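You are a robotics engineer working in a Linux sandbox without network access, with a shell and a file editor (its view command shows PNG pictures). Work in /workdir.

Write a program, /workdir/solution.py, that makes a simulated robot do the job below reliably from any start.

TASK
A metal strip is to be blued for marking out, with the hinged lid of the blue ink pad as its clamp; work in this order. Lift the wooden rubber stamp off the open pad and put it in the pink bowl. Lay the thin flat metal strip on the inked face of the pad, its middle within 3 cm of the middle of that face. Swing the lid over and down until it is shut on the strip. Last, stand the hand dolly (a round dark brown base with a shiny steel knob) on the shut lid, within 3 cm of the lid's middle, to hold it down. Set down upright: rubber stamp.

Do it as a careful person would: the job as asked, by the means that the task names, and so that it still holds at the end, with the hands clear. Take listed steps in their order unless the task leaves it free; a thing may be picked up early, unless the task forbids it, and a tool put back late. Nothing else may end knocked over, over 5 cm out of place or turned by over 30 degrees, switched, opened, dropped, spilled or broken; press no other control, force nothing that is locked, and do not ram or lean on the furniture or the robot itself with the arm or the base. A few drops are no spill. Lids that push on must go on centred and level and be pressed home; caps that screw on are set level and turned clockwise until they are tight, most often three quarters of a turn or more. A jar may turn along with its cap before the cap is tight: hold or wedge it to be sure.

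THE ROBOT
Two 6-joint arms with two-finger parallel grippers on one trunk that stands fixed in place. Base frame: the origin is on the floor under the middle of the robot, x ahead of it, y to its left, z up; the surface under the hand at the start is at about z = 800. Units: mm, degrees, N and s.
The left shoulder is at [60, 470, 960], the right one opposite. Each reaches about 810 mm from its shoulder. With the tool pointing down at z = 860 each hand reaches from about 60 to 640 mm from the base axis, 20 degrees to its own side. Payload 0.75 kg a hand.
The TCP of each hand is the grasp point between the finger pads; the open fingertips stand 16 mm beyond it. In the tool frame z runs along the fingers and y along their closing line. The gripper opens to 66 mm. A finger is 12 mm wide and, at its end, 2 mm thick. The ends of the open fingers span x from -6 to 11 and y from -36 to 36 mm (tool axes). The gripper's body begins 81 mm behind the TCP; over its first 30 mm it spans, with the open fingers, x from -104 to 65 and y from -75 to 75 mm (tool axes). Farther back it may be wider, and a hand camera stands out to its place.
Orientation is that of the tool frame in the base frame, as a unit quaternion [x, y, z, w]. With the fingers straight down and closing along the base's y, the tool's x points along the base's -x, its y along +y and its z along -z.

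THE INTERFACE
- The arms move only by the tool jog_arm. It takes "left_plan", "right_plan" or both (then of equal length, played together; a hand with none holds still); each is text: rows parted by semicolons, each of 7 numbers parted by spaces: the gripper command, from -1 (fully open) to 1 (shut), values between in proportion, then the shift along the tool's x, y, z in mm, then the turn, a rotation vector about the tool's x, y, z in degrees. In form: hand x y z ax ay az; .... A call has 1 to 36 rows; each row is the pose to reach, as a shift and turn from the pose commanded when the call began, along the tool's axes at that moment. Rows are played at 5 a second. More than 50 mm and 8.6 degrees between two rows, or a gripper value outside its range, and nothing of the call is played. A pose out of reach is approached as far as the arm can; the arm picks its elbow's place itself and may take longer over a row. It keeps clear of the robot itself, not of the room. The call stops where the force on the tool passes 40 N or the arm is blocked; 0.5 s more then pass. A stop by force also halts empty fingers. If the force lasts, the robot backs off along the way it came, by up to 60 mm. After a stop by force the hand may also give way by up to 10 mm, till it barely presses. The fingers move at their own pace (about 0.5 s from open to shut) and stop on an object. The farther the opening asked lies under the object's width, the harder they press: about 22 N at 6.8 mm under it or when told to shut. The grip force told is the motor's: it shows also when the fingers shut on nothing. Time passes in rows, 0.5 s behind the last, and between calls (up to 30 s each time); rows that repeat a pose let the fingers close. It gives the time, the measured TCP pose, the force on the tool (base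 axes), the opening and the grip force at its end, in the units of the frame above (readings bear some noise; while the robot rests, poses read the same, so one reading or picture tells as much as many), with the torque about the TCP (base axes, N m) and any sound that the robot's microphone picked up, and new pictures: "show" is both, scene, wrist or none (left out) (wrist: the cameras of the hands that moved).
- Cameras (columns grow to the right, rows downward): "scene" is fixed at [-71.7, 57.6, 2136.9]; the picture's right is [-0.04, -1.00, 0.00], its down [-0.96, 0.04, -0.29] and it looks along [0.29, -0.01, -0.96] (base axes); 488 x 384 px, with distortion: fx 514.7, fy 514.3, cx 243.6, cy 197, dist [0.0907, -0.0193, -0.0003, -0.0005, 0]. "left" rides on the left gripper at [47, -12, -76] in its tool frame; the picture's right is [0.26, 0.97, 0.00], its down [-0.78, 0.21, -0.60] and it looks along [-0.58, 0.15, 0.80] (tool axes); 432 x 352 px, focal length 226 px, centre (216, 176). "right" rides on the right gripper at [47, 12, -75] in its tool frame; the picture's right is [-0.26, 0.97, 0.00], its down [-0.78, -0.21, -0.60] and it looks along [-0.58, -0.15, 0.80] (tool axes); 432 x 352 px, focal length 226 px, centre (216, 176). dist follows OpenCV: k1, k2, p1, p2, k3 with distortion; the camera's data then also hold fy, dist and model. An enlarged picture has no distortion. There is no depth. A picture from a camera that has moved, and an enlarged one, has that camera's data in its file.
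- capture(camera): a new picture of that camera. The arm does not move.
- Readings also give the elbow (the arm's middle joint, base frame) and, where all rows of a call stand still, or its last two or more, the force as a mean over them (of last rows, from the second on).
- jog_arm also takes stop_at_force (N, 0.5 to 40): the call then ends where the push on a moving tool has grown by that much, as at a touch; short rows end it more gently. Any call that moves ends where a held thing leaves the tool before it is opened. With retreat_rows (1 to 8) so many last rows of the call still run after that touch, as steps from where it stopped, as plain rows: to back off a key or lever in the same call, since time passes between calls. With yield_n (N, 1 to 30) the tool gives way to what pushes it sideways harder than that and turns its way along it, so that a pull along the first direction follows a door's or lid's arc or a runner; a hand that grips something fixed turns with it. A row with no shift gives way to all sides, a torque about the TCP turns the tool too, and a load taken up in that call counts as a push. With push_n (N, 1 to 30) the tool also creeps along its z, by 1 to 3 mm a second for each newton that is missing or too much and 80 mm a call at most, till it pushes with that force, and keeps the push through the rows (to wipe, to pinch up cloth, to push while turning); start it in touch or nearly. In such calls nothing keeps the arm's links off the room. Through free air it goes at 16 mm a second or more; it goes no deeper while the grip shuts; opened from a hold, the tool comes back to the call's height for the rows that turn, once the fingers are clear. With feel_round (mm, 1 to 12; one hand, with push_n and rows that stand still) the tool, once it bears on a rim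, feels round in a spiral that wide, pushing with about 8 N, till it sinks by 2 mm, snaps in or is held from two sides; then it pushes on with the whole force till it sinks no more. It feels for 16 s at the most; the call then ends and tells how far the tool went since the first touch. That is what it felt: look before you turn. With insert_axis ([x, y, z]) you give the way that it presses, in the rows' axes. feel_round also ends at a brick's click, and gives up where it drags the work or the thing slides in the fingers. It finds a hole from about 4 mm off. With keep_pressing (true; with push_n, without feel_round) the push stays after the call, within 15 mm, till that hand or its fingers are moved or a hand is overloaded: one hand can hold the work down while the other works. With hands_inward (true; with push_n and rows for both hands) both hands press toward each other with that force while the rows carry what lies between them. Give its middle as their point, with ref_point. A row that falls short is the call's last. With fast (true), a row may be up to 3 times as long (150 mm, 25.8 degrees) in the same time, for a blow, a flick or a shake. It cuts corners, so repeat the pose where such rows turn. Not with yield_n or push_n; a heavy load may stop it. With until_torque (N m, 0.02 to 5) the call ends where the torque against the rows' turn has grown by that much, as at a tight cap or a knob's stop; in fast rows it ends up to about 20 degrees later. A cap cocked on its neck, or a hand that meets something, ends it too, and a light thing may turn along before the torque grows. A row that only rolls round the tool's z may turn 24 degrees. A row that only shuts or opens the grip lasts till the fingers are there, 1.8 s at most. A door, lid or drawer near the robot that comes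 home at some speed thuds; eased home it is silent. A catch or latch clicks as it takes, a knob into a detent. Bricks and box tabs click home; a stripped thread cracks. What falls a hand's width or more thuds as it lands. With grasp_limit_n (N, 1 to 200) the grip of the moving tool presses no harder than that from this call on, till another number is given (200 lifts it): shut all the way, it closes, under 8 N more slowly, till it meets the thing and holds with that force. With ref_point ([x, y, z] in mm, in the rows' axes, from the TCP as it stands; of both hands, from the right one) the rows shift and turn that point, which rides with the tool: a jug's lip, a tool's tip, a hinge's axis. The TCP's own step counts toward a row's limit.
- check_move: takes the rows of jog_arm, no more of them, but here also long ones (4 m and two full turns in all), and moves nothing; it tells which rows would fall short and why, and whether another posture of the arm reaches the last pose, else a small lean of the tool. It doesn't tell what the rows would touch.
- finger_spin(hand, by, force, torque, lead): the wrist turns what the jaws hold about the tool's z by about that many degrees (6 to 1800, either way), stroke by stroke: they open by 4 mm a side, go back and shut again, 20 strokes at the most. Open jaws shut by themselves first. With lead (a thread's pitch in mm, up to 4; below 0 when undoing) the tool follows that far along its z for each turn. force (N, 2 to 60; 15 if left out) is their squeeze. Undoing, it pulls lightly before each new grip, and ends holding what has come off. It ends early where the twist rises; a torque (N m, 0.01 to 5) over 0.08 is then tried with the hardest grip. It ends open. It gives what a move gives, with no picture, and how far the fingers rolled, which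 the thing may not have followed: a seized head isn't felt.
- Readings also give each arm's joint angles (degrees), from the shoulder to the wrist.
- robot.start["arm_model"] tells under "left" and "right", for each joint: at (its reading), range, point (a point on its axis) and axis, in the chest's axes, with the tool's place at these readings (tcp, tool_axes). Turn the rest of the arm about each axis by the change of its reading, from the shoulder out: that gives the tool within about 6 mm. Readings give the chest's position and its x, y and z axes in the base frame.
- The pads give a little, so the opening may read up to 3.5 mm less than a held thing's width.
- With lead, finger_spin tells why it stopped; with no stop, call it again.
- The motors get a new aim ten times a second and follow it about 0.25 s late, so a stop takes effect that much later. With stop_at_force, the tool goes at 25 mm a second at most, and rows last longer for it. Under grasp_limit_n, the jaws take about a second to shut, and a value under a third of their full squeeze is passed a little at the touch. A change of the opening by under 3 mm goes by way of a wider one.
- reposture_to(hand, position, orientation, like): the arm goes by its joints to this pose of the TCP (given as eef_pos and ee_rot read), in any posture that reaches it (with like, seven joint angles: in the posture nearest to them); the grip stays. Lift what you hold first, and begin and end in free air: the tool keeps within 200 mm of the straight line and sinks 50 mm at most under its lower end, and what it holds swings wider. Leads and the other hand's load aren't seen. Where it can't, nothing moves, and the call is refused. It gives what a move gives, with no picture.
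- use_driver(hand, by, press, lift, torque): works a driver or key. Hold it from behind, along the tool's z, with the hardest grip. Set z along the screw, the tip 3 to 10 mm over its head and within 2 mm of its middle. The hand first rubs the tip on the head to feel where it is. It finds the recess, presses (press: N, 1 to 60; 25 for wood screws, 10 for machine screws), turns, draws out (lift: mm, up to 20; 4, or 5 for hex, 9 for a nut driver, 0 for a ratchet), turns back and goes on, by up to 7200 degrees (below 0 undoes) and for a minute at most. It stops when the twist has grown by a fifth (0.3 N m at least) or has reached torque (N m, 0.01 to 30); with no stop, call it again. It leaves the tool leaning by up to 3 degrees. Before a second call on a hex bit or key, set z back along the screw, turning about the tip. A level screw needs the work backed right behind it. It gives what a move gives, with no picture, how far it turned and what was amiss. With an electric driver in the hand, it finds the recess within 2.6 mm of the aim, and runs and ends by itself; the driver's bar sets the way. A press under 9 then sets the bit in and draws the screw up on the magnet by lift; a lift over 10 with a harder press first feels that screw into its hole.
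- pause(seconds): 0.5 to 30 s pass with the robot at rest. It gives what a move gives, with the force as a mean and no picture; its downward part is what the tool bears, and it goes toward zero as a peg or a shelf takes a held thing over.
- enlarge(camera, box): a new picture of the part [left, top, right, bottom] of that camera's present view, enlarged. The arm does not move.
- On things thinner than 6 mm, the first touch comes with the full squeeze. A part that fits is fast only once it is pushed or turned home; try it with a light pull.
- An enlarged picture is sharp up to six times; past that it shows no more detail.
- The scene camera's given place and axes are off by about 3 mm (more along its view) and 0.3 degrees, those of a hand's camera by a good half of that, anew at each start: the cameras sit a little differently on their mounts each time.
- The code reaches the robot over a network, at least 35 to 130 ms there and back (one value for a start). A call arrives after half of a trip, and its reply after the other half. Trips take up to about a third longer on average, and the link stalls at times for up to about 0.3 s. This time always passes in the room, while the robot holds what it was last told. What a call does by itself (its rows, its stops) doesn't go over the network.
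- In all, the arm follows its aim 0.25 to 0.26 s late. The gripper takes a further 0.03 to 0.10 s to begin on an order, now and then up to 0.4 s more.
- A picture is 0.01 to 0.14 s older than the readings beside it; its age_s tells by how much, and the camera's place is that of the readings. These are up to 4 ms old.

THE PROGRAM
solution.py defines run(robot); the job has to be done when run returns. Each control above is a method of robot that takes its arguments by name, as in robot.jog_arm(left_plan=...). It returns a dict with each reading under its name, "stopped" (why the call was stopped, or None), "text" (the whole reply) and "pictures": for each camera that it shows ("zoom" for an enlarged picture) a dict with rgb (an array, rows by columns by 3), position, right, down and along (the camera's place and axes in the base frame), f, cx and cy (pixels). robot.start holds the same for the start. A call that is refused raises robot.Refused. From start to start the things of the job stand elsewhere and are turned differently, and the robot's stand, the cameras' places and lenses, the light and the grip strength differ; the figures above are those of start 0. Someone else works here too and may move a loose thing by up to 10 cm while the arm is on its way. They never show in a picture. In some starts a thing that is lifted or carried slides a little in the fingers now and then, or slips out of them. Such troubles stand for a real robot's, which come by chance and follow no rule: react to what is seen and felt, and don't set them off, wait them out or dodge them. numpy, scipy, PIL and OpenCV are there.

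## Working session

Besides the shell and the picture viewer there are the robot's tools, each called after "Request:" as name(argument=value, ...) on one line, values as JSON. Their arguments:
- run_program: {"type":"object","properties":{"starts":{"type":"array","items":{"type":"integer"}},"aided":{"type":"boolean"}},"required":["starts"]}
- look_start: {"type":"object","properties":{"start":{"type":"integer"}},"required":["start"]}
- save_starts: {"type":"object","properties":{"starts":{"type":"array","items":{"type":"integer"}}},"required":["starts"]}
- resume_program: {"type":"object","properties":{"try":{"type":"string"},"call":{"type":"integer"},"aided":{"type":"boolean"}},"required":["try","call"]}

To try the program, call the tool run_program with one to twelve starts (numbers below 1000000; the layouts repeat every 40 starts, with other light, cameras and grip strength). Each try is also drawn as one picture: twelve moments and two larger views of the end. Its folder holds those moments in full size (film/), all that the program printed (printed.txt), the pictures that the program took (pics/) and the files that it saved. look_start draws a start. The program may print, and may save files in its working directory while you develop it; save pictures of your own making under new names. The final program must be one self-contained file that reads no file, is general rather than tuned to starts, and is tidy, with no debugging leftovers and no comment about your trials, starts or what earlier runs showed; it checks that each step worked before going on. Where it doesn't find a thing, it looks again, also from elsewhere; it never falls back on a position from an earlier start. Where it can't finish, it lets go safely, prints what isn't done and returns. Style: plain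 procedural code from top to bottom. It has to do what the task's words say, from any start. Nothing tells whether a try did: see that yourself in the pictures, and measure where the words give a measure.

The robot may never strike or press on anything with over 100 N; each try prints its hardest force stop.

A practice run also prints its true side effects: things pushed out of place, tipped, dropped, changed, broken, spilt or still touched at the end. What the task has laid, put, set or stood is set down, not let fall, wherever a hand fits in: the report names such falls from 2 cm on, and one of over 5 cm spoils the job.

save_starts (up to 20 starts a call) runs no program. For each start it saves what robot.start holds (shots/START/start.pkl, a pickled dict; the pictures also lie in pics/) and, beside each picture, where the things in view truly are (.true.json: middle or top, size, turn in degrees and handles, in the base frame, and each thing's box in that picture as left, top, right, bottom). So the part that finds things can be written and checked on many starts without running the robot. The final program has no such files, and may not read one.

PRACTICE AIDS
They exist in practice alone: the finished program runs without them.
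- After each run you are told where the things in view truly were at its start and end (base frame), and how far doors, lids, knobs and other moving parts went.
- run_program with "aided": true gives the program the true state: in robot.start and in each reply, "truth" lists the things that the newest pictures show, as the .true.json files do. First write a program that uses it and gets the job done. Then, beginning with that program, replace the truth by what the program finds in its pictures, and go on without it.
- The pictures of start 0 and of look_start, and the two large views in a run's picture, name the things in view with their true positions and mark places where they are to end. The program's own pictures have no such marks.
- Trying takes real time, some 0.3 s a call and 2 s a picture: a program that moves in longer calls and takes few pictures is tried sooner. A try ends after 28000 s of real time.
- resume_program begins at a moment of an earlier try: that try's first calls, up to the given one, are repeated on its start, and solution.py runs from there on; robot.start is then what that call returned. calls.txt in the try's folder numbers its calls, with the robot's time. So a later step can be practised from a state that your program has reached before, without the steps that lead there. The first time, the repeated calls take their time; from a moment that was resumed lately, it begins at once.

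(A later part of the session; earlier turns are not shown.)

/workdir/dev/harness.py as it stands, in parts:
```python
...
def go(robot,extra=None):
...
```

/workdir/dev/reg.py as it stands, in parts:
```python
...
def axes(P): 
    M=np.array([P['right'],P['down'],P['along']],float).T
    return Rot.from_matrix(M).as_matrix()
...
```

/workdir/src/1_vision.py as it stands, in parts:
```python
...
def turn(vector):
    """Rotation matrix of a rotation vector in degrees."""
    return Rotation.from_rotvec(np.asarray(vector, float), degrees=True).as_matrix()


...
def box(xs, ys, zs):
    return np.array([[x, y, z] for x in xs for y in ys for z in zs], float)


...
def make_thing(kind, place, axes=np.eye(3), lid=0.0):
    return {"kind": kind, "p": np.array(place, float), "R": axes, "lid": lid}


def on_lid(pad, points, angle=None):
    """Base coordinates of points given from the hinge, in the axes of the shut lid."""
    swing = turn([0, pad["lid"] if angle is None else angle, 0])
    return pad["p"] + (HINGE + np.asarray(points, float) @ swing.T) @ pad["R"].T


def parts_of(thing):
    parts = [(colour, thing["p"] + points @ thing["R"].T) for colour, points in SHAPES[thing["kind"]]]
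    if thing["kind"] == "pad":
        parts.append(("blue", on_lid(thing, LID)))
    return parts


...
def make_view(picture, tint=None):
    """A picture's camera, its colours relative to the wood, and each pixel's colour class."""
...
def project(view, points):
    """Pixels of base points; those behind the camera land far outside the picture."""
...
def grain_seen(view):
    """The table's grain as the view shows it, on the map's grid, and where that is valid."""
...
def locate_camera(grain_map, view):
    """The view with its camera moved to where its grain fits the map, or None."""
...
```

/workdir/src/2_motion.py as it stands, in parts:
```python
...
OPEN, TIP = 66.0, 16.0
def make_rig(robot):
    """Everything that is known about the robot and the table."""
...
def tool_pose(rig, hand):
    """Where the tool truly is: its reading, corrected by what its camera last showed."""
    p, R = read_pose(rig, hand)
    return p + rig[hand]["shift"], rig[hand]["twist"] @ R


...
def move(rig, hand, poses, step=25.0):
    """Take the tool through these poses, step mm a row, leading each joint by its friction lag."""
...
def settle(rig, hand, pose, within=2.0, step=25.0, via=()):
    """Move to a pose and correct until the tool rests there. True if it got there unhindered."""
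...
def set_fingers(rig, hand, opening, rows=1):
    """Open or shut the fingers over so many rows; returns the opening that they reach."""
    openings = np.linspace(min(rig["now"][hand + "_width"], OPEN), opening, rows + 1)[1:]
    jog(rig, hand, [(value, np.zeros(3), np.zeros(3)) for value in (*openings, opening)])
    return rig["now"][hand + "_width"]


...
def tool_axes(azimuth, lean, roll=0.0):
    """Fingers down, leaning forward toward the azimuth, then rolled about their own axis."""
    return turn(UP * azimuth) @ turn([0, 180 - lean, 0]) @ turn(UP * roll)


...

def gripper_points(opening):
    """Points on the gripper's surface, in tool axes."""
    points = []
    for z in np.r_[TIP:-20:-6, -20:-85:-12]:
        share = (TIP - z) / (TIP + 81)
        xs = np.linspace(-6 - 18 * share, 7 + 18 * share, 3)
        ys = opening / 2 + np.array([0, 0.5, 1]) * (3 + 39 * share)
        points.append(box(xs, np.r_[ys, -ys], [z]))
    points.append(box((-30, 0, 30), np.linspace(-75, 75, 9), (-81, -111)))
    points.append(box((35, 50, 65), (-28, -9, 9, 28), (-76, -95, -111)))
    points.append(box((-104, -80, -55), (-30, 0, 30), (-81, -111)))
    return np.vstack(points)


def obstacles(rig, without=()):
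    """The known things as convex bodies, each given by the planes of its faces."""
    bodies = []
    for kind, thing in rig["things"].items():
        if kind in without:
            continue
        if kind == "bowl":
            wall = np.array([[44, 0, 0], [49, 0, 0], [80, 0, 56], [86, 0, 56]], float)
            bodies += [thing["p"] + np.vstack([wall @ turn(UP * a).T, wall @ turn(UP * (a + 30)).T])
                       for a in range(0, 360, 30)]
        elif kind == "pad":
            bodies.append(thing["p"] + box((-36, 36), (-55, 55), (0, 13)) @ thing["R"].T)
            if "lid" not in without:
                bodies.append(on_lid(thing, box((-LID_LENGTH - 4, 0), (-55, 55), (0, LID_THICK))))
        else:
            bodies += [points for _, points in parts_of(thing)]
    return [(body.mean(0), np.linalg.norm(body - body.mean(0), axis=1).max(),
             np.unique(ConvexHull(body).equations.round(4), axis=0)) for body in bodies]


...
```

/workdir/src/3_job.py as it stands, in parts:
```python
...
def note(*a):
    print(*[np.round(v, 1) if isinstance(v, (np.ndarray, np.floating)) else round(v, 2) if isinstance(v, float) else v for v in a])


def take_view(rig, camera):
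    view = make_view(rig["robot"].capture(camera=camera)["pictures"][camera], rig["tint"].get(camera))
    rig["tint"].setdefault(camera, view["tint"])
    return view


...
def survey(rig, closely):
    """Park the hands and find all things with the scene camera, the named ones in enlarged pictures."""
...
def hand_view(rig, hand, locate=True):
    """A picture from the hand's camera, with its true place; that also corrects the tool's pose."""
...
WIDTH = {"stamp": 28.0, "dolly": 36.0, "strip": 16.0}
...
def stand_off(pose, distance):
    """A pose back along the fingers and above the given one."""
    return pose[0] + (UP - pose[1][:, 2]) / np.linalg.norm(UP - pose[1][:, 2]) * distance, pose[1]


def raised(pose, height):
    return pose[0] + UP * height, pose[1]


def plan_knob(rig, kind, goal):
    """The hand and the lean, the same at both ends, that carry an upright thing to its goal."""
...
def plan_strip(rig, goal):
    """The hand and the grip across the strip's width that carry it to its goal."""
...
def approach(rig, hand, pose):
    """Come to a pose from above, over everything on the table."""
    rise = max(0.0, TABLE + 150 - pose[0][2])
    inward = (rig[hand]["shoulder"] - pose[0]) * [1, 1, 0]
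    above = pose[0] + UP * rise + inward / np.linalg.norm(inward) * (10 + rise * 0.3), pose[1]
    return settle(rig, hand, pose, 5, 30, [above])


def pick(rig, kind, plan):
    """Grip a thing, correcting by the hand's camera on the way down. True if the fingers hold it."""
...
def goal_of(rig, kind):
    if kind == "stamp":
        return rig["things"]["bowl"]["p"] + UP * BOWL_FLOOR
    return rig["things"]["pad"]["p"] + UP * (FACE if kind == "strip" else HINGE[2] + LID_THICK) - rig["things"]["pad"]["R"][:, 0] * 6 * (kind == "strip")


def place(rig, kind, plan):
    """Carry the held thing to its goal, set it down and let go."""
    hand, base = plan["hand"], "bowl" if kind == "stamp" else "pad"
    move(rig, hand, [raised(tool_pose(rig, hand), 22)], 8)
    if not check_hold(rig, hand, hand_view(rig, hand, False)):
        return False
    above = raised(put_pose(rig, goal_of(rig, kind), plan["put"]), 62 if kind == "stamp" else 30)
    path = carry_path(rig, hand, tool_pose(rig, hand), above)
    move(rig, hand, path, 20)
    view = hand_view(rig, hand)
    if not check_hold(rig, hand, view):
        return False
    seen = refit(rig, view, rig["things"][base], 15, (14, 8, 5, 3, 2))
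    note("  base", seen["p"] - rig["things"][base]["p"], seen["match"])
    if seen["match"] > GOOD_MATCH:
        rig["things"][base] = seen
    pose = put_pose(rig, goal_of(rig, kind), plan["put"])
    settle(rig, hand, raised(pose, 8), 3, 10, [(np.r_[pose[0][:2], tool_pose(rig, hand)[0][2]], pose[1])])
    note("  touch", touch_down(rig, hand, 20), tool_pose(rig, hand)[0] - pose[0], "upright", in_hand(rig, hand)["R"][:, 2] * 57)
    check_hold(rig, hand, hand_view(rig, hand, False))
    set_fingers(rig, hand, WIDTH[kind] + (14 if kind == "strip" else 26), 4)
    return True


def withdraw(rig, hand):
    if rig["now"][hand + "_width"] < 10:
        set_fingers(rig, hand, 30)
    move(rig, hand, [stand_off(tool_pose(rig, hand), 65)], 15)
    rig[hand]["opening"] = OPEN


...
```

Request:
resume_program(try="006_start0", call=58, aided=true)

```text
start 0: the program ran to its end; ended at 104 s after 32 calls; force stops 0; side effects: ink pad lid is still touched; picture: runs/009_start0/film.png
truly, at the start (base frame, mm): rubber stamp middle [390.0, 107.0, 851.0], turned -90.0 degrees; pink bowl top [531.0, -192.0, 804.0], turned 115.0 degrees; aluminium offcut middle [311.0, 246.0, 801.0], turned -90.0 degrees; ink pad middle [400.0, 107.0, 806.0], turned -90.0 degrees; ink pad lid middle [461.0, 107.0, 841.0], turned to 120.6 degrees (shut 0.0, open 170.0); hand dolly middle [286.0, 45.0, 831.0], turned 48.0 degrees; wood chip middle [550.0, 277.0, 802.0], turned -90.0 degrees; pink bowl middle [531.0, -192.0, 828.0], turned 115.0 degrees
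truly, at the end (base frame, mm): rubber stamp middle [525.0, -188.0, 842.0], turned -120.0 degrees; pink bowl top [532.0, -191.0, 804.0], turned 115.0 degrees; aluminium offcut middle [372.0, 105.0, 814.0], turned -49.0 degrees; ink pad middle [372.0, 103.0, 806.0], turned -90.0 degrees; ink pad lid middle [415.0, 102.0, 848.0], turned to 91.3 degrees (shut 0.0, open 170.0); hand dolly middle [286.0, 45.0, 831.0], turned 48.0 degrees; wood chip middle [550.0, 277.0, 802.0], turned -90.0 degrees; pink bowl middle [532.0, -191.0, 828.0], turned 115.0 degrees
truly, parts that move: ink pad lid turns from 0 (shut) to 170 (open) degrees: 120.6 at the start, 91.3 to 122.1 on the way, 91.3 at the end
```

```bash
cd /workdir && cat $(ls -d runs/* | tail -1)/debug.txt | cut -c1-150
```

```text
  scene pad [396.6  96.1 800. ] 0.9 115.35 0.94
  scene bowl [ 534.  -195.7  800. ] -0.0 0.0 1.0
  scene stamp [ 533.  -197.1  804. ] 149.5 0.0 0.95
  scene strip [397.8  98.9 813. ] 42.0 0.0 1.0
  scene dolly [288.2  38.9 800. ] -0.0 0.0 0.85
  locate left 226 [ 0.2 -9.1  2.8] [-1.5 -0.5 -2.1]
  locate left 107 [ 0.3 -9.5  2.9] [-1.4 -0.5 -2. ]
[68.6 -2.2 51.1] ([395.0, 102.0, 806.0], -90.0, 0, 122.1)
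[62.8  1.  48.5] ([395.0, 102.0, 806.0], -90.0, 0, 122.1)
[55.4  0.6 49.8] ([392.0, 102.0, 806.0], -90.0, 0, 120.8)
[50.7  0.3 49.8] ([388.0, 103.0, 806.0], -90.0, 0, 120.3)
[43.8 -0.5 50.4] ([382.0, 103.0, 806.0], -90.0, 0, 119.2)
[37.6  0.3 50.3] ([377.0, 103.0, 806.0], -90.0, 0, 117.5)
[31.6  0.2 50.2] ([373.0, 103.0, 806.0], -90.0, 0, 115.9)
[26.3  0.2 49.2] ([372.0, 103.0, 806.0], -90.0, 0, 111.9)
[21.4 -1.2 49.8] ([372.0, 103.0, 806.0], -90.0, 0, 107.5)
[11.9  0.8 49.7] ([372.0, 103.0, 806.0], -90.0, 0, 99.8)
[ 9.   0.6 49.9] ([372.0, 103.0, 806.0], -90.0, 0, 97.5)
[ 0.7  0.4 50.7] ([372.0, 103.0, 806.0], -90.0, 0, 91.3)
```

```bash
cd /workdir && cat > dev/x_lid.py <<'E'
def truth(robot):
    o=robot.capture(camera='scene'); T=o['truth']; T=T['things'] if isinstance(T,dict) and 'things' in T else T
    if isinstance(T,dict): T=[t for v in T.values() for t in (v['things'] if isinstance(v,dict) else v)]
    T={t['name']:t for t in T}
    a,b=T.get('ink pad',{}),T.get('ink pad lid',{})
    return a.get('centre'),a.get('yaw'),a.get('tilt'),b.get('now')
def true_pad(robot,off):
    c,yaw,tilt,lid=truth(robot)
    return make_thing('pad',np.r_[c[:2],800]+off,turn(UP*(yaw+90)),lid)
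def reopen(rig,robot,hand,off,R):
    # press the lid back to about 121 degrees with the fingertips on its inner face
    pad=true_pad(robot,off); a=pad['lid']
    def tip(angle,gap=0,r=60): return (on_lid(pad,[-r,0,4-gap],angle)-R[:,2]*TIP,R)
    p,Q=tool_pose(rig,hand)
    move(rig,hand,[(p+[12,0,0],Q),(p+[12,0,55],Q),raised(tip(a,32),60),tip(a,32)],15)
    for t in (112,116,118,120,122,124,126,128,130):
        move(rig,hand,[tip(t)],5)
        if truth(robot)[3]>119.5: break
    move(rig,hand,[stand_off(tool_pose(rig,hand),50)],15)
def run(robot):
    rig=make_rig(robot)
    survey(rig,('pad',))
    pad=rig['things']['pad']; hand=HAND
    off=np.r_[pad['p'][:2]-truth(robot)[0][:2],0]
    for n,(AZ,LEAN,ROLL,SIDE,GAP,STEP,PATH) in enumerate(TRIALS):
        pad=true_pad(robot,off)
        R=tool_axes(AZ,LEAN,ROLL)
        def tip(x,z): return (pad['p']+pad['R']@(HINGE+[x,SIDE,z])-R[:,2]*TIP,R)
        if n==0: approach(rig,hand,raised(tip(*PATH[0]),45)); hand_view(rig,hand)
        else: move(rig,hand,[raised(tip(*PATH[0]),45)])
        set_fingers(rig,hand,GAP)
        settle(rig,hand,tip(*PATH[0]),2,12); hand_view(rig,hand); settle(rig,hand,tip(*PATH[0]),2,12)
        a=truth(robot)
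        move(rig,hand,[tip(*q) for q in PATH[1:]],STEP)
        b=truth(robot)
        p,Q=tool_pose(rig,hand); note('TRIAL',TRIALS[n],(p+Q[:,2]*TIP-pad['p'])@pad['R']-HINGE,'slide',np.subtract(b[0],a[0]),'yaw',b[1]-a[1],'tilt',b[2],'lid',a[3],b[3])
        if n+1<len(TRIALS): reopen(rig,robot,hand,off,tool_axes(AZ,max(LEAN,30)))
E
cat > solution.py <<'E'
import sys; sys.path.insert(0,'/workdir/dev')
import harness
def run(robot): harness.go(robot,'''HAND='left'
TRIALS=[(0,0,0,0,0,45,[(72,50),(20,50)]),
(0,0,0,0,0,15,[(72,50),(20,50)]),
(0,0,0,0,0,4,[(68,36),(20,58)]),
(0,0,0,0,0,45,[(72,36),(20,58)]),
(0,0,0,0,0,1.5,[(60,50),(20,50)]),
]
'''+open('/workdir/dev/x_lid.py').read())
E
```

```text
(no output)
```

Request:
resume_program(try="006_start0", call=58, aided=true)

```text
start 0: the program ran to its end; ended at 176 s after 102 calls; force stops 0; side effects: ink pad was pushed out of place; ink pad lid is still touched; picture: runs/010_start0/film.png
truly, at the start (base frame, mm): rubber stamp middle [390.0, 107.0, 851.0], turned -90.0 degrees; pink bowl top [531.0, -192.0, 804.0], turned 115.0 degrees; aluminium offcut middle [311.0, 246.0, 801.0], turned -90.0 degrees; ink pad middle [400.0, 107.0, 806.0], turned -90.0 degrees; ink pad lid middle [461.0, 107.0, 841.0], turned to 120.6 degrees (shut 0.0, open 170.0); hand dolly middle [286.0, 45.0, 831.0], turned 48.0 degrees; wood chip middle [550.0, 277.0, 802.0], turned -90.0 degrees; pink bowl middle [531.0, -192.0, 828.0], turned 115.0 degrees
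truly, at the end (base frame, mm): rubber stamp middle [525.0, -188.0, 842.0], turned -120.0 degrees; pink bowl top [532.0, -191.0, 804.0], turned 115.0 degrees; aluminium offcut middle [325.0, 89.0, 814.0], turned -39.0 degrees; ink pad middle [324.0, 85.0, 806.0], turned -80.0 degrees; ink pad lid middle [365.0, 93.0, 849.0], turned to 89.5 degrees (shut 0.0, open 170.0); hand dolly middle [264.0, 38.0, 831.0], turned 36.0 degrees; wood chip middle [550.0, 277.0, 802.0], turned -90.0 degrees; pink bowl middle [532.0, -191.0, 828.0], turned 115.0 degrees
truly, parts that move: ink pad lid turns from 0 (shut) to 170 (open) degrees: 120.6 at the start, 87.6 to 122.1 on the way, 89.5 at the end
```

```bash
cd /workdir && grep -v "scene\|locate" $(ls -d runs/* | tail -1)/debug.txt | cut -c1-190
```

```text
TRIAL (0, 0, 0, 0, 0, 45, [(72, 50), (20, 50)]) [20.3 -2.3 48.3] slide [-38.  -2.   0.] yaw 0.0 tilt 0 lid 122.1 120.2
TRIAL (0, 0, 0, 0, 0, 15, [(72, 50), (20, 50)]) [20.  -1.  51.9] slide [-32. -14.   0.] yaw 9.0 tilt 0 lid 120.1 114.7
TRIAL (0, 0, 0, 0, 0, 4, [(68, 36), (20, 58)]) [19.  -0.8 56.4] slide [0. 0. 0.] yaw 0.0 tilt 0 lid 120.1 87.7
TRIAL (0, 0, 0, 0, 0, 45, [(72, 36), (20, 58)]) [22.   0.9 58.3] slide [0. 0. 0.] yaw 0.0 tilt 0 lid 121.8 90.0
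TRIAL (0, 0, 0, 0, 0, 1.5, [(60, 50), (20, 50)]) [21.7  1.4 49.3] slide [ 0. -1.  0.] yaw 0.0 tilt 0 lid 119.7 89.5
```

```bash
cd /workdir && cat > solution.py <<'E'
import sys; sys.path.insert(0,'/workdir/dev')
import harness
def run(robot): harness.go(robot,'''HAND='left'
TRIALS=[(0,0,0,0,0,4,[(68,36),(20,58)]),
(0,0,0,0,0,30,[(72,36),(20,58)]),
(0,0,0,0,0,4,[(66,26),(20,62)]),
(0,0,0,0,0,1.5,[(60,50),(20,50)]),
(-45,0,0,0,0,4,[(68,36),(20,58)]),
(-45,25,0,0,0,4,[(78,38),(25,62)]),
]
'''+open('/workdir/dev/x_lid.py').read())
E
```

```text
(no output)
```

Request:
resume_program(try="006_start0", call=58, aided=true)

```text
start 0: the program ran to its end; ended at 198 s after 117 calls; force stops 0; side effects: none; picture: runs/011_start0/film.png
truly, at the start (base frame, mm): rubber stamp middle [390.0, 107.0, 851.0], turned -90.0 degrees; pink bowl top [531.0, -192.0, 804.0], turned 115.0 degrees; aluminium offcut middle [311.0, 246.0, 801.0], turned -90.0 degrees; ink pad middle [400.0, 107.0, 806.0], turned -90.0 degrees; ink pad lid middle [461.0, 107.0, 841.0], turned to 120.6 degrees (shut 0.0, open 170.0); hand dolly middle [286.0, 45.0, 831.0], turned 48.0 degrees; wood chip middle [550.0, 277.0, 802.0], turned -90.0 degrees; pink bowl middle [531.0, -192.0, 828.0], turned 115.0 degrees
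truly, at the end (base frame, mm): rubber stamp middle [525.0, -188.0, 842.0], turned -120.0 degrees; pink bowl top [532.0, -191.0, 804.0], turned 115.0 degrees; aluminium offcut middle [367.0, 103.0, 814.0], turned -49.0 degrees; ink pad middle [367.0, 100.0, 806.0], turned -90.0 degrees; ink pad lid middle [411.0, 100.0, 848.0], turned to 91.8 degrees (shut 0.0, open 170.0); hand dolly middle [286.0, 45.0, 831.0], turned 48.0 degrees; wood chip middle [550.0, 277.0, 802.0], turned -90.0 degrees; pink bowl middle [532.0, -191.0, 828.0], turned 115.0 degrees
truly, parts that move: ink pad lid turns from 0 (shut) to 170 (open) degrees: 120.6 at the start, 90.9 to 122.2 on the way, 91.8 at the end
```

```bash
cd /workdir && grep -v "scene\|locate" $(ls -d runs/* | tail -1)/debug.txt | cut -c1-190
```

```text
TRIAL (0, 0, 0, 0, 0, 4, [(68, 36), (20, 58)]) [21.1  2.9 55.5] slide [-1.  0.  0.] yaw 0.0 tilt 0 lid 122.1 90.9
TRIAL (0, 0, 0, 0, 0, 30, [(72, 36), (20, 58)]) [19.8 -0.9 58.8] slide [-3.  0.  0.] yaw 0.0 tilt 0 lid 119.8 91.9
TRIAL (0, 0, 0, 0, 0, 4, [(66, 26), (20, 62)]) [21.4 -0.4 61.3] slide [0. 0. 0.] yaw 0.0 tilt 0 lid 120.0 91.7
TRIAL (0, 0, 0, 0, 0, 1.5, [(60, 50), (20, 50)]) [19.6 -1.9 51.4] slide [-5.  0.  0.] yaw 0.0 tilt 0 lid 120.3 92.6
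TRIAL (-45, 0, 0, 0, 0, 4, [(68, 36), (20, 58)]) [19.3  1.3 58.8] slide [-8.  0.  0.] yaw 0.0 tilt 0 lid 121.3 93.5
TRIAL (-45, 25, 0, 0, 0, 4, [(78, 38), (25, 62)]) [24.4 -0.1 59.8] slide [-5.  0.  0.] yaw 1.0 tilt 0 lid 122.2 91.8
```

```bash
cd /workdir && python3 - <<'E'
import re
s=open('src/2_motion.py').read()
a=s.index('def gripper_points'); b=s.index('def obstacles')
s=s[:a]+'''def finger_points(opening, step=6):
    """Points on the fingers, which widen from their tips like pyramids, in tool axes."""
    points = []
    for back in np.r_[0:36:step, 36:90:2 * step]:
        half = min(6 + 0.31 * back, 25)
        ys = opening / 2 + np.linspace(0.11 * back, min(2 + 0.43 * back, 27), 3)
        points.append(box(np.linspace(1.5 - half, 1.5 + half, 5), np.r_[ys, -ys], [TIP - back]))
    return np.vstack(points)


def gripper_points(opening):
    """Points on the fingers, their rail and the two cameras, in tool axes."""
    return np.vstack([finger_points(opening),
                      box((-24, 0, 24), np.linspace(-76, 76, 11), (-73, -98)),
                      box((38, 50, 62), (-26, -9, 9, 26), (-72, -85, -98)),
                      box((-120, -100, -80, -60), (-26, 0, 26), (-88, -130))])


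'''+s[b:]
open('src/2_motion.py','w').write(s)
s=open('src/3_job.py').read()
s=s.replace('''    set_fingers(rig, hand, WIDTH[kind] + (14 if kind == "strip" else 26), 4)''','''    set_fingers(rig, hand, WIDTH[kind] + (6 if kind == "strip" else 26), 4)''')
open('src/3_job.py','w').write(s)
E
python3 dev/tp.py 2 4 5 6 9 11 18 26 34 35 38; cat > dev/x_half.py <<'E'
def run(robot):
    rig = make_rig(robot)
    survey(rig, ("pad", "bowl"))
    plan = plan_knob(rig, "stamp", goal_of(rig, "stamp"))
    if pick(rig, "stamp", plan):
        place(rig, "stamp", plan)
    withdraw(rig, plan["hand"])
    survey(rig, ("pad", "strip"))
    plan = plan_strip(rig, goal_of(rig, "strip"))
    if plan:
        if pick(rig, "strip", plan):
            place(rig, "strip", plan)
        withdraw(rig, plan["hand"])
    survey(rig, ("pad",))
E
cat > solution.py <<'E'
import sys; sys.path.insert(0,'/workdir/dev')
import harness
def run(robot): harness.go(robot,open('/workdir/dev/x_half.py').read())
E
python3 - <<'E'
import json
for s in range(40):
    T={t['name']:t.get('centre',t.get('top')) for t in json.load(open(f'/workdir/shots/{s}/pics/000_scene.true.json'))['things']}
    print(s,*[f"{k}{int(T[n][0])},{int(T[n][1])}" for k,n in (('P','ink pad'),('S','aluminium offcut'),('D','hand dolly'),('B','pink bowl'))],end=' | ' if s%2==0 else '\n')
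E
```

```text
 2 stamp r c 37 36/36 | strip l c 43 36/48 | lid r c 70 48 -28 | dolly r c 42 32/32 0.2s
 4 stamp r c 50 48/48 | strip l c 10  0/16 | lid l c 40 40 28 | dolly r c 52 44/44 0.3s
 5 stamp l c122 64/64 | strip l c  0  0/ 0 | lid l c 18 12 28 | dolly l c 13 12/12 0.4s
 6 stamp l c127 60/60 | strip l c 28 28/28 | lid l c 80 52 28 | dolly l c 33 28/28 0.2s
 9 stamp r c 34 32/32 | strip l c 24 24/24 | lid l c 40 40 28 | dolly l c 24 24/24 0.3s
11 stamp r c 37 36/36 | strip l c 24 24/24 | lid l c 36 36 28 | dolly r c 51 40/40 0.3s
18 stamp r c 53 44/44 | strip l c 58 12/24 | lid l c 52 52 28 | dolly l c 28 28/28 0.3s
26 stamp r c 40 40/40 | strip None | lid r c 68 48 -28 | dolly r c 42 32/32 0.2s
34 stamp r c 36 36/36 | strip l c 67 44/44 | lid r c 38 28 -28 | dolly r c 18 16/16 0.3s
35 stamp r c 44 44/44 | strip l c 40 36/36 | lid l c 46 44 28 | dolly r c 55 44/44 0.2s
38 stamp r c 48 48/48 | strip l c 41  0/24 | lid l c 53 52 28 | dolly l c 52 44/44 0.2s
0 P400,107 S311,246 D286,45 B531,-192 | 1 P500,113 S499,324 D324,5 B675,-192
2 P571,-50 S582,106 D353,-182 B699,-232 | 3 P351,100 S471,213 D303,-28 B514,-37
4 P522,50 S444,232 D392,-214 B707,-167 | 5 P500,161 S580,303 D380,-41 B614,-70
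6 P634,150 S623,285 D478,138 B595,-77 | 7 P450,62 S409,240 D313,55 B656,-114
8 P365,50 S275,100 D271,35 B567,-172 | 9 P500,11 S569,126 D352,-96 B638,-132
10 P450,-16 S451,223 D292,-101 B653,-169 | 11 P511,50 S594,184 D377,-184 B658,-169
12 P400,136 S326,308 D269,8 B531,-100 | 13 P382,0 S467,265 D271,-149 B596,-157
14 P419,0 S522,121 D296,-159 B527,-230 | 15 P500,100 S398,138 D411,-5 B617,-125
16 P408,50 S310,132 D350,-98 B586,-59 | 17 P400,110 S403,348 D280,86 B558,-135
18 P558,50 S490,71 D363,-1 B644,-189 | 19 P290,0 S300,189 D273,-259 B494,-168
20 P400,184 S249,318 D315,80 B586,24 | 21 P450,117 S436,296 D368,-157 B628,-69
22 P489,-50 S441,109 D343,-186 B655,-196 | 23 P484,50 S555,231 D358,-161 B670,-169
24 P338,50 S355,267 D272,-195 B542,-162 | 25 P347,100 S309,302 D312,-77 B516,-59
26 P570,-50 S650,178 D433,-293 B704,-230 | 27 P287,0 S209,268 D220,-221 B474,-180
28 P450,144 S453,280 D273,-66 B598,-147 | 29 P416,50 S387,187 D391,-68 B578,-119
30 P336,0 S357,292 D275,-223 B551,-207 | 31 P412,100 S298,215 D289,-100 B577,-52
32 P400,12 S509,151 D390,-124 B582,-150 | 33 P292,0 S360,144 D239,-119 B372,-190
34 P503,-50 S568,21 D312,-236 B670,-187 | 35 P540,50 S623,212 D443,-151 B656,-150
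36 P294,50 S369,253 D246,-111 B477,-93 | 37 P360,50 S403,261 D285,-124 B539,-90
38 P560,50 S492,117 D405,-159 B701,-159 | 39 P387,0 S282,165 D304,-184 B579,-126
```

Request:
run_program(starts=[6,18,2,5], aided=true)

```text
start 6: the program ran to its end; ended at 53 s after 40 calls; force stops 1, the hardest at 40 N; side effects: offcut tipped; offcut was dropped, not set down; picture: runs/012_start6/film.png
truly, at the start (base frame, mm): rubber stamp middle [624.0, 150.0, 851.0], turned -90.0 degrees; pink bowl top [595.0, -77.0, 804.0], turned -78.0 degrees; aluminium offcut middle [623.0, 285.0, 801.0], turned -90.0 degrees; ink pad middle [634.0, 150.0, 806.0], turned -90.0 degrees; ink pad lid middle [695.0, 150.0, 841.0], turned to 120.6 degrees (shut 0.0, open 170.0); hand dolly middle [478.0, 138.0, 831.0], turned 27.0 degrees; pink bowl middle [595.0, -77.0, 828.0], turned -78.0 degrees
truly, at the end (base frame, mm): rubber stamp middle [625.0, 149.0, 851.0], turned -88.0 degrees; pink bowl top [595.0, -77.0, 804.0], turned -78.0 degrees; aluminium offcut middle [657.0, 169.0, 814.0], turned -83.0 degrees; ink pad middle [634.0, 150.0, 806.0], turned -90.0 degrees; ink pad lid middle [698.0, 150.0, 838.0], turned to 125.2 degrees (shut 0.0, open 170.0); hand dolly middle [478.0, 138.0, 831.0], turned 27.0 degrees
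truly, parts that move: ink pad lid turns from 0 (shut) to 170 (open) degrees: 120.6 at the start, 120.6 to 125.2 on the way, 125.2 at the end

start 18: the program ran to its end; ended at 74 s after 59 calls; force stops 0; side effects: none; picture: runs/012_start18/film.png
truly, at the start (base frame, mm): rubber stamp middle [548.0, 50.0, 851.0], turned -90.0 degrees; pink bowl top [644.0, -189.0, 804.0], turned 10.0 degrees; aluminium offcut middle [490.0, 71.0, 801.0], turned -90.0 degrees; ink pad middle [558.0, 50.0, 806.0], turned -90.0 degrees; ink pad lid middle [619.0, 50.0, 841.0], turned to 120.6 degrees (shut 0.0, open 170.0); hand dolly middle [363.0, -1.0, 831.0], turned -176.0 degrees; pink bowl middle [644.0, -189.0, 828.0], turned 10.0 degrees
truly, at the end (base frame, mm): rubber stamp middle [649.0, -187.0, 842.0], turned -111.0 degrees; aluminium offcut middle [552.0, 50.0, 814.0], turned -41.0 degrees; ink pad middle [556.0, 47.0, 806.0], turned -89.0 degrees; ink pad lid middle [618.0, 48.0, 840.0], turned to 122.0 degrees (shut 0.0, open 170.0); hand dolly middle [363.0, -1.0, 831.0], turned -176.0 degrees
truly, parts that move: ink pad lid turns from 0 (shut) to 170 (open) degrees: 120.6 at the start, 120.6 to 122 on the way, 122 at the end

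start 2: the program ran to its end; ended at 72 s after 58 calls; force stops 0; side effects: none; picture: runs/012_start2/film.png
truly, at the start (base frame, mm): rubber stamp middle [561.0, -50.0, 851.0], turned -90.0 degrees; pink bowl top [699.0, -232.0, 804.0], turned 154.0 degrees; aluminium offcut middle [582.0, 106.0, 801.0], turned -90.0 degrees; ink pad middle [571.0, -50.0, 806.0], turned -90.0 degrees; ink pad lid middle [632.0, -50.0, 841.0], turned to 120.6 degrees (shut 0.0, open 170.0); hand dolly middle [353.0, -182.0, 831.0], turned -114.0 degrees; pink bowl middle [699.0, -232.0, 828.0], turned 154.0 degrees
truly, at the end (base frame, mm): rubber stamp middle [700.0, -229.0, 842.0], turned -110.0 degrees; aluminium offcut middle [559.0, -50.0, 814.0], turned -47.0 degrees; ink pad middle [573.0, -49.0, 806.0], turned -90.0 degrees; ink pad lid middle [634.0, -49.0, 840.0], turned to 121.1 degrees (shut 0.0, open 170.0); hand dolly middle [353.0, -182.0, 831.0], turned -114.0 degrees
truly, parts that move: ink pad lid turns from 0 (shut) to 170 (open) degrees: 120.6 at the start, 120.6 to 121.1 on the way, 121.1 at the end

start 5: the program ran to its end; ended at 56 s after 40 calls; force stops 1, the hardest at 43 N; side effects: none; picture: runs/012_start5/film.png
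truly, at the start (base frame, mm): rubber stamp middle [490.0, 161.0, 851.0], turned -90.0 degrees; pink bowl top [614.0, -70.0, 804.0], turned 0.0 degrees; aluminium offcut middle [580.0, 303.0, 801.0], turned -90.0 degrees; ink pad middle [500.0, 161.0, 806.0], turned -90.0 degrees; ink pad lid middle [561.0, 161.0, 841.0], turned to 120.6 degrees (shut 0.0, open 170.0); hand dolly middle [380.0, -41.0, 831.0], turned 87.0 degrees; pink bowl middle [614.0, -70.0, 828.0], turned 0.0 degrees; wood chip middle [650.0, 331.0, 802.0], turned -90.0 degrees
truly, at the end (base frame, mm): rubber stamp middle [491.0, 160.0, 851.0], turned -90.0 degrees; pink bowl top [614.0, -70.0, 804.0], turned 0.0 degrees; aluminium offcut middle [528.0, 121.0, 814.0], turned -95.0 degrees; ink pad middle [500.0, 161.0, 806.0], turned -90.0 degrees; ink pad lid middle [564.0, 161.0, 838.0], turned to 125.8 degrees (shut 0.0, open 170.0); hand dolly middle [380.0, -41.0, 831.0], turned 87.0 degrees
truly, parts that move: ink pad lid turns from 0 (shut) to 170 (open) degrees: 120.6 at the start, 120.6 to 125.8 on the way, 125.8 at the end
```

```bash
cd /workdir && for s in 6 18 2 5; do echo == $s; grep -v "scene bowl\|scene dolly" runs/012_start$s/debug.txt | cut -c1-150; done
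```

```text
== 6
  scene pad [631.3 151.6 800. ] 0.4 121.45 0.91
  scene stamp [622.1 151.6 813. ] 179.6 0.0 0.96
  scene strip [621.3 286.5 800. ] -0.8 0.0 0.99
pick stamp left 125.0 lean 60.0 60.0 0.0
  locate left None [0. 0. 0.] [0. 0. 0.]
  hand [-10.8  -0.1  -0. ] 0.34
  scene pad [631.3 151.6 800. ] 0.5 121.49 0.91
  scene stamp [622.1 151.9 813. ] -0.2 0.0 0.96
  scene strip [620.7 287.1 800. ] 0.1 0.0 0.99
pick strip left 25.0 lean 24.0 24.0 0.0
  locate left 184 [-1.6  3.7  3.1] [-2.4  1.2  3. ]
  hand [ 0.  -1.7 -0. ] 0.99
  near [ 0.  -1.5 -2.9] 1.0 miss [ 1.4 -2.1 -3.9]
  near [-0.  -0.   1.5] 1.0 miss [1.6 0.6 1.6]
  touch True 6.1 1.6
  width 15.0 28.4
  hold [0.1 1.6 0.6] [-1.1 -0.5 -0.6] 1.0 15.0
  locate left 135 [-1.6  3.5  0.4] [-3.1  1.6  2.6]
  hold [ 0.7 -0.9 -1.7] [ 0.2  1.  -0.4] 0.92 15.0
  base [-1.1 -0.2 -0. ] 0.76
!! stopped 30 stopped in row 10 (left hand): the force on the tool passed its limit at 40 N (the readings are from after the stop); the commanded pose
!! 30 stops so far: 1, the hardest at 40 N
!! 30 stopped in row 10 (left hand): the force on the tool passed its limit at 40 N (the readings are from after the stop); the commanded pose is now 
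!! 31 stops so far: 1, the hardest at 40 N
!! 32 stops so far: 1, the hardest at 40 N
!! 33 stops so far: 1, the hardest at 40 N
!! 34 stops so far: 1, the hardest at 40 N
  touch True [19.1 -3.7 70. ] upright [-6.6  2.  56.6]
  hold [-1.8  0.6  0.4] [ 1.4 16.1 -0.9] 0.92 15.0
!! 36 stops so far: 1, the hardest at 40 N
!! 37 stops so far: 1, the hardest at 40 N
!! 38 stops so far: 1, the hardest at 40 N
  scene pad [630.7 151.7 800. ] 1.7 126.5 0.93
  scene stamp [623.8 150.2 813. ] 1.7 0.0 0.95
  scene strip [654.8 171.  813. ] -173.7 0.0 0.89
== 18
  scene pad [559.4  48.2 800. ] 0.1 120.1 0.9
  scene stamp [550.1  48.9 813. ] 0.4 0.0 0.96
  scene strip [491.6  69.2 800. ] -0.5 0.0 1.0
pick stamp right 53.6 lean 44.0 44.0 0.0
  locate right 148 [ 2.1 -5.6 -2.3] [-0.8  0.5  0.8]
  hand [-2.2 -2.7  0. ] 0.85
  near [-1.   1.  -0.9] 0.7 miss [-1.6  0.3 -2.6]
  width 28.0 27.3
  hold [-1.3 -1.9  0.1] [-2.5 -0.2 -0.8] 0.65 28.0
  locate right 33 [ 1.7 -3.9 -2.6] [-0.6  0.8  0.6]
  hold [-0.2  0.8  0.2] [2.1 2.5 1.1] 0.7 28.0
  base [-2.5 -0.6 -0. ] 0.24
  touch True [ 0.2  1.3 -2.8] upright [ 2.2  0.4 57. ]
  hold [-0.1 -0.2 -0.2] [ 0.2 -0.1  0.5] 0.52 28.0
  scene pad [560.   47.2 800. ] 0.6 120.57 0.91
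  scene stamp [ 650.3 -187.4  804. ] 158.1 0.0 0.89
  scene strip [491.8  69.2 800. ] -0.2 0.0 1.0
pick strip left 59.1 lean 12.0 24.0 0.0
  locate left 214 [ 3.3  1.6 -2.5] [ 0.7 -0.2 -3.5]
  hand [ 0.3 -0.9 -0. ] 0.99
  near [ 0.7 -0.8 -3.5] 1.0 miss [ 0.3 -1.7 -2.3]
  touch True 10.0 -2.3
  width 14.8 26.9
  hold [-1.9  0.4  0.2] [ 0.7 -0.1 -0.1] 1.0 14.8
  locate left 83 [ 2.1  2.  -1.3] [ 1.8 -0.1 -3.3]
  hold [ 1.3 -1.1 -0.9] [-1.5 -0.4  0.1] 0.99 14.8
  base [ 0.4  0.3 -0. ] 0.76
  touch True [-0.  -1.1 -1.3] upright [-9.8  8.1 55.6]
  hold [-0.  -0.   0.1] [-0.3  3.8  0.1] 0.93 14.8
  scene pad [557.6  45.5 800. ] 1.0 121.42 0.9
  scene stamp [ 650.3 -187.5  804. ] 157.8 0.0 0.9
  scene strip [553.7  48.5 813. ] 48.1 0.0 1.0
== 2
  scene pad [568.6 -52.8 800. ] -0.0 120.67 0.85
  scene stamp [558.7 -51.8 813. ] -0.5 0.0 0.95
  scene strip [579.5 103.5 800. ] 0.1 0.0 1.0
pick stamp right 36.0 lean 36.0 36.0 0.0
  locate right 161 [-0.8 -2.8 -5.3] [-2.2 -0.3  2.2]
  hand [-1.5 -2.3  0. ] 0.82
  near [-1.3 -0.8 -0.4] 0.63 miss [-1.1 -1.3 -1.3]
  width 28.4 21.1
  hold [-1.2 -0.7  4. ] [ 0.3 -0.1  0.2] 0.68 28.4
  locate right 80 [-1.  -1.1 -4.1] [-2.2  0.4  2.2]
  hold [-1.4 -0.5  2.1] [0.5 1.2 0.3] 0.71 28.4
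  base [ 0.2 -2.   0. ] 0.43
  touch True [ 1.2  0.7 -4.1] upright [ 0.4  0.5 57. ]
  hold [ 0.1  0.5 -2.5] [0.2 2.  1. ] 0.5 28.4
  scene pad [568.3 -52.4 800. ] -0.1 121.03 0.88
  scene stamp [ 698.2 -231.   804. ] 163.2 0.0 0.99
  scene strip [579.5 103.2 800. ] -0.1 0.0 1.0
pick strip left 43.5 lean 36.0 48.0 0.0
  locate left 174 [-7.4 -7.6 -2.1] [ 1.8 -2.8 -1.9]
  hand [ 0.2 -1.4 -0. ] 0.99
  near [ 0.8 -1.3 -0.1] 0.99 miss [ 0.5 -1.1  0.1]
  touch True 5.2 0.1
  width 15.0 20.6
  hold [-0.6  0.9  0.6] [ 0.5  1.5 -0.2] 0.99 15.0
  locate left 59 [-10.4 -12.3   3.8] [ 1.3 -3.4 -2.5]
  hold [-0.5  1.3 -0.1] [-2.5 -0.2  0.5] 0.94 15.0
  base [-0.8 -1.  -0. ] 0.75
  touch True [-2.  -1.2 -4.4] upright [-8.3  6.8 56. ]
  hold [ 0.3 -0.5  1.5] [ 1.  12.6 -0.9] 0.76 15.0
  scene pad [570.1 -51.2 800. ] -0.5 121.44 0.87
  scene stamp [ 698.2 -231.1  804. ] 163.4 0.0 0.98
  scene strip [557.9 -53.  813. ] 43.9 0.0 1.0
== 5
  scene pad [497.9 162.6 800. ] -0.4 120.58 0.84
  scene stamp [487.9 163.5 813. ] 179.1 0.0 0.97
  scene strip [579.1 304.8 800. ] -0.2 0.0 1.0
pick stamp left 118.3 lean 64.0 64.0 0.0
!! 6 left hand out of reach, approached as far as the arm can: row 13 (row 13: the arm can't take that pose from this posture; short by 19.0 mm and 4.
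!! 7 left hand out of reach, approached as far as the arm can: row 1 (row 1: the arm can't take that pose from this posture; short by 24.0 mm and 4.0 
!! 8 left hand out of reach, approached as far as the arm can: row 1 (row 1: the arm can't take that pose from this posture; short by 27.0 mm and 4.0 
!! 9 left hand out of reach, approached as far as the arm can: row 1 (row 1: the arm can't take that pose from this posture; short by 24.0 mm and 4.0 
!! 10 left hand out of reach, approached as far as the arm can: row 1 (row 1: the arm can't take that pose from this posture; short by 26.0 mm and 4.0
  scene pad [497.9 162.6 800. ] -0.5 120.62 0.84
  scene stamp [487.9 163.7 813. ] -0.9 0.0 0.97
  scene strip [579.  304.6 800. ] -0.0 0.0 1.0
pick strip left 0.0 lean 0.0 0.0 0.0
  locate left 206 [-1.2  0.6  3.4] [ 0.6 -1.3 -1.4]
  hand [ 0.1 -0.2  0. ] 1.0
  near [-0.3  0.2  0.8] 1.0 miss [-0.  -0.4 -0.1]
  touch True 7.5 -0.1
  width 14.9 29.7
  hold [ 0.4 -0.8 -0.4] [-0.6  1.6 -0.9] 0.87 14.9
  locate left 201 [-0.7  1.1  3.5] [-0.  -1.5 -1.2]
  hold [ 0.1 -1.6 -1. ] [ 0.4 -0.2 -0.1] 0.58 14.9
  base [ 0.8  0.2 -0. ] 0.69
!! stopped 32 stopped in row 8 (left hand): the force on the tool passed its limit at 43 N (the readings are from after the stop); the commanded pose 
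!! 32 stops so far: 1, the hardest at 43 N
!! 32 stopped in row 8 (left hand): the force on the tool passed its limit at 43 N (the readings are from after the stop); the commanded pose is now t
!! 33 stops so far: 1, the hardest at 43 N
!! 34 stops so far: 1, the hardest at 43 N
  touch True [ 7.9 -0.1 76.3] upright [-2.4  0.2 56.9]
  hold [-0.3 -1.1 -2.6] [2.6 1.6 0.1] 0.58 14.9
!! 36 stops so far: 1, the hardest at 43 N
!! 37 stops so far: 1, the hardest at 43 N
!! 38 stops so far: 1, the hardest at 43 N
  scene pad [498.  162.5 800. ] -0.5 126.2 0.89
  scene stamp [488.7 162.2 813. ] -0.5 0.0 0.96
  scene strip [526.3 123.2 813. ] -4.4 0.0 1.0
```

```bash
cd /workdir && cat > dev/rp.py <<'E'
"""offline helpers: load a run, rebuild views"""
import pickle,glob,sys,types,json
for f in sorted(glob.glob('/workdir/src/*.py')): exec(open(f).read())
np.set_printoptions(suppress=True,linewidth=200,precision=1)
def load(run):
    return pickle.load(open(f'/workdir/runs/{run}/log.pkl','rb'))
def pics(log):
    return [(i,c,o['pictures'][c]) for i,(n,k,o) in enumerate(log) if n in('capture','enlarge') for c in o['pictures']]
def build_map(log,upto=10**9):
    m=np.zeros(MAP_GRID.shape[:2],np.float32); tint=None
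    for i,c,p in pics(log):
        if i>upto: break
        if c=='scene' and tint is None: tint=make_view(p)['tint']
        if c=='zoom':
            g,v=grain_seen(make_view(p,tint)); m[v]=g[v]
    return m
def draw(view,things=(),lines=(),scale=2,crop=None,gamma=0.7):
    im=cv2.resize((255*(view['rgb'][:,:,::-1]/255.)**gamma).astype(np.uint8),None,fx=scale,fy=scale,interpolation=cv2.INTER_CUBIC)
    P=lambda pts:((project(view,np.array(pts,float))+0.5)*scale-0.5).round().astype(np.int32)
    for t in things:
        for _,pts in parts_of(t): cv2.polylines(im,[cv2.convexHull(P(pts))],True,(0,255,0),1)
    for pts,col in lines:
        q=P(pts)
        if len(q)==8:
            for a in range(8):
                for b in (1,2,4):
                    if not a&b: cv2.line(im,tuple(map(int,q[a])),tuple(map(int,q[a|b])),col,1)
        else:
            for a in q: cv2.circle(im,tuple(map(int,a)),2,col,-1)
    if crop is not None:
        c=P([crop[0]])[0]; w,h=crop[1:]; im=cv2.getRectSubPix(im,(w,h),(float(c[0]),float(c[1])))
    return im
E
cat > dev/x_pad.py <<'E'
def run(robot):
    rig=make_rig(robot)
    survey(rig,('pad','bowl','dolly'))
    pad=rig['things']['pad']; wide=take_view(rig,'scene')
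    c=project(wide,pad['p']+[20,0,20]); robot.enlarge(camera='scene',box=[int(c[0]-41),int(c[1]-32),int(c[0]+41),int(c[1]+32)])
    for d,az in (([37,95,55],-90),([-80,30,60],0),([75,90,70],-110)):
        approach(rig,'left',(pad['p']+d,tool_axes(az,25))); hand_view(rig,'left')
        move(rig,'left',[raised(tool_pose(rig,'left'),80)])
E
cat > solution.py <<'E'
import sys; sys.path.insert(0,'/workdir/dev')
import harness
def run(robot): harness.go(robot,open('/workdir/dev/x_pad.py').read())
E
grep -n "capture\|enlarge" runs/006_start3/calls.txt | tr '\n' ';'
```

```text
3:3 6.2 s capture;4:4 6.7 s enlarge;5:5 6.9 s enlarge;8:8 12.8 s capture;12:12 16.7 s capture;15:15 20.2 s capture;17:17 24.6 s capture;25:25 31.5 s capture;29:29 39.7 s capture;30:30 40.1 s enlarge;31:31 40.6 s enlarge;33:33 45.8 s capture;35:35 47.8 s capture;43:43 54.9 s capture;45:45 59.0 s capture;52:52 64.4 s capture;56:56 71.8 s capture;57:57 72.2 s enlarge;60:60 77.5 s capture;65:65 84.5 s capture;67:67 87.2 s capture;69:69 89.8 s capture;71:71 92.4 s capture;73:73 93.5 s capture;81:81 102.3 s capture;82:82 102.7 s enlarge;83:83 103.3 s enlarge;86:86 108.6 s capture;89:89 111.6 s capture;92:92 114.6 s capture;94:94 117.7 s capture;103:103 125.1 s capture;107:107 132.1 s capture;108:108 132.5 s enlarge;
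```

Request:
resume_program(try="006_start3", call=81, aided=true)

```text
start 3: the program ran to its end; ended at 126 s after 16 calls; force stops 0; side effects: none; picture: runs/013_start3/film.png
truly, at the start (base frame, mm): rubber stamp middle [341.0, 100.0, 851.0], turned -90.0 degrees; pink bowl top [514.0, -37.0, 804.0], turned 56.0 degrees; aluminium offcut middle [471.0, 213.0, 801.0], turned -90.0 degrees; ink pad middle [351.0, 100.0, 806.0], turned -90.0 degrees; ink pad lid middle [412.0, 100.0, 841.0], turned to 120.6 degrees (shut 0.0, open 170.0); hand dolly middle [303.0, -28.0, 831.0], turned -83.0 degrees; pink bowl middle [514.0, -37.0, 828.0], turned 56.0 degrees; wood chip middle [501.0, 270.0, 802.0], turned -90.0 degrees
truly, at the end (base frame, mm): rubber stamp middle [506.0, -34.0, 842.0], turned -109.0 degrees; ink pad middle [334.0, 101.0, 806.0], turned -94.0 degrees; ink pad lid middle [334.0, 101.0, 817.0], turned to 1.1 degrees (shut 0.0, open 170.0); hand dolly middle [303.0, -28.0, 831.0], turned -83.0 degrees; pink bowl middle [514.0, -37.0, 828.0], turned 56.0 degrees
truly, parts that move: ink pad lid turns from 0 (shut) to 170 (open) degrees: 120.6 at the start, 1 to 123.8 on the way, 1.1 at the end
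```

Request:
resume_program(try="006_start3", call=56, aided=true)

```text
start 3: the program ran to its end; ended at 96 s after 16 calls; force stops 0; side effects: none; picture: runs/014_start3/film.png
truly, at the start (base frame, mm): rubber stamp middle [341.0, 100.0, 851.0], turned -90.0 degrees; pink bowl top [514.0, -37.0, 804.0], turned 56.0 degrees; aluminium offcut middle [471.0, 213.0, 801.0], turned -90.0 degrees; ink pad middle [351.0, 100.0, 806.0], turned -90.0 degrees; ink pad lid middle [412.0, 100.0, 841.0], turned to 120.6 degrees (shut 0.0, open 170.0); hand dolly middle [303.0, -28.0, 831.0], turned -83.0 degrees; pink bowl middle [514.0, -37.0, 828.0], turned 56.0 degrees; wood chip middle [501.0, 270.0, 802.0], turned -90.0 degrees
truly, at the end (base frame, mm): rubber stamp middle [506.0, -34.0, 842.0], turned -109.0 degrees; aluminium offcut middle [342.0, 100.0, 814.0], turned -52.0 degrees; ink pad middle [349.0, 97.0, 806.0], turned -90.0 degrees; ink pad lid middle [412.0, 97.0, 839.0], turned to 123.4 degrees (shut 0.0, open 170.0); hand dolly middle [303.0, -28.0, 831.0], turned -83.0 degrees; pink bowl middle [514.0, -37.0, 828.0], turned 56.0 degrees
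truly, parts that move: ink pad lid turns from 0 (shut) to 170 (open) degrees: 120.6 at the start, 120.6 to 123.4 on the way, 123.4 at the end
```

```bash
cd /workdir && cat > dev/v1.py <<'E'
exec(open('dev/rp.py').read())
ims=[]
for run,pos,yaw,lid in (('013_start3',(334,101),-4,1.1),('014_start3',(349,97),0,123.4)):
    log=load(run); m=build_map(log); P=pics(log)
    pad=make_thing('pad',[pos[0]-0.5,pos[1]+4.8,800],turn(UP*yaw),lid)
    lines=[(pad['p']+box((-36,36),(-55,55),(0,11))@pad['R'].T,(0,255,255)),
           (on_lid(pad,box((-73,-1),(-55,55),(0,8))),(0,0,255)),
           (on_lid(pad,box((-81,-73),(-15,15),(0,3))),(255,0,255))]
    for i,c,p in P[-4:]:
        v=make_view(p)
        if c!='zoom':
            l=locate_camera(m,v); print(i,l and l['support']); v=l or v
        ims.append(draw(v,[],lines,2 if c!='zoom' else 1.3,(pad['p']+[10*(lid>50),0,20],480,480),0.55))
cv2.imwrite('dev/a.png',np.vstack([np.hstack(ims[:4]),np.hstack(ims[4:])]))
E
python3 dev/v1.py
```

```text
9 135
12 108
15 176
8 93
12 114
15 106
```

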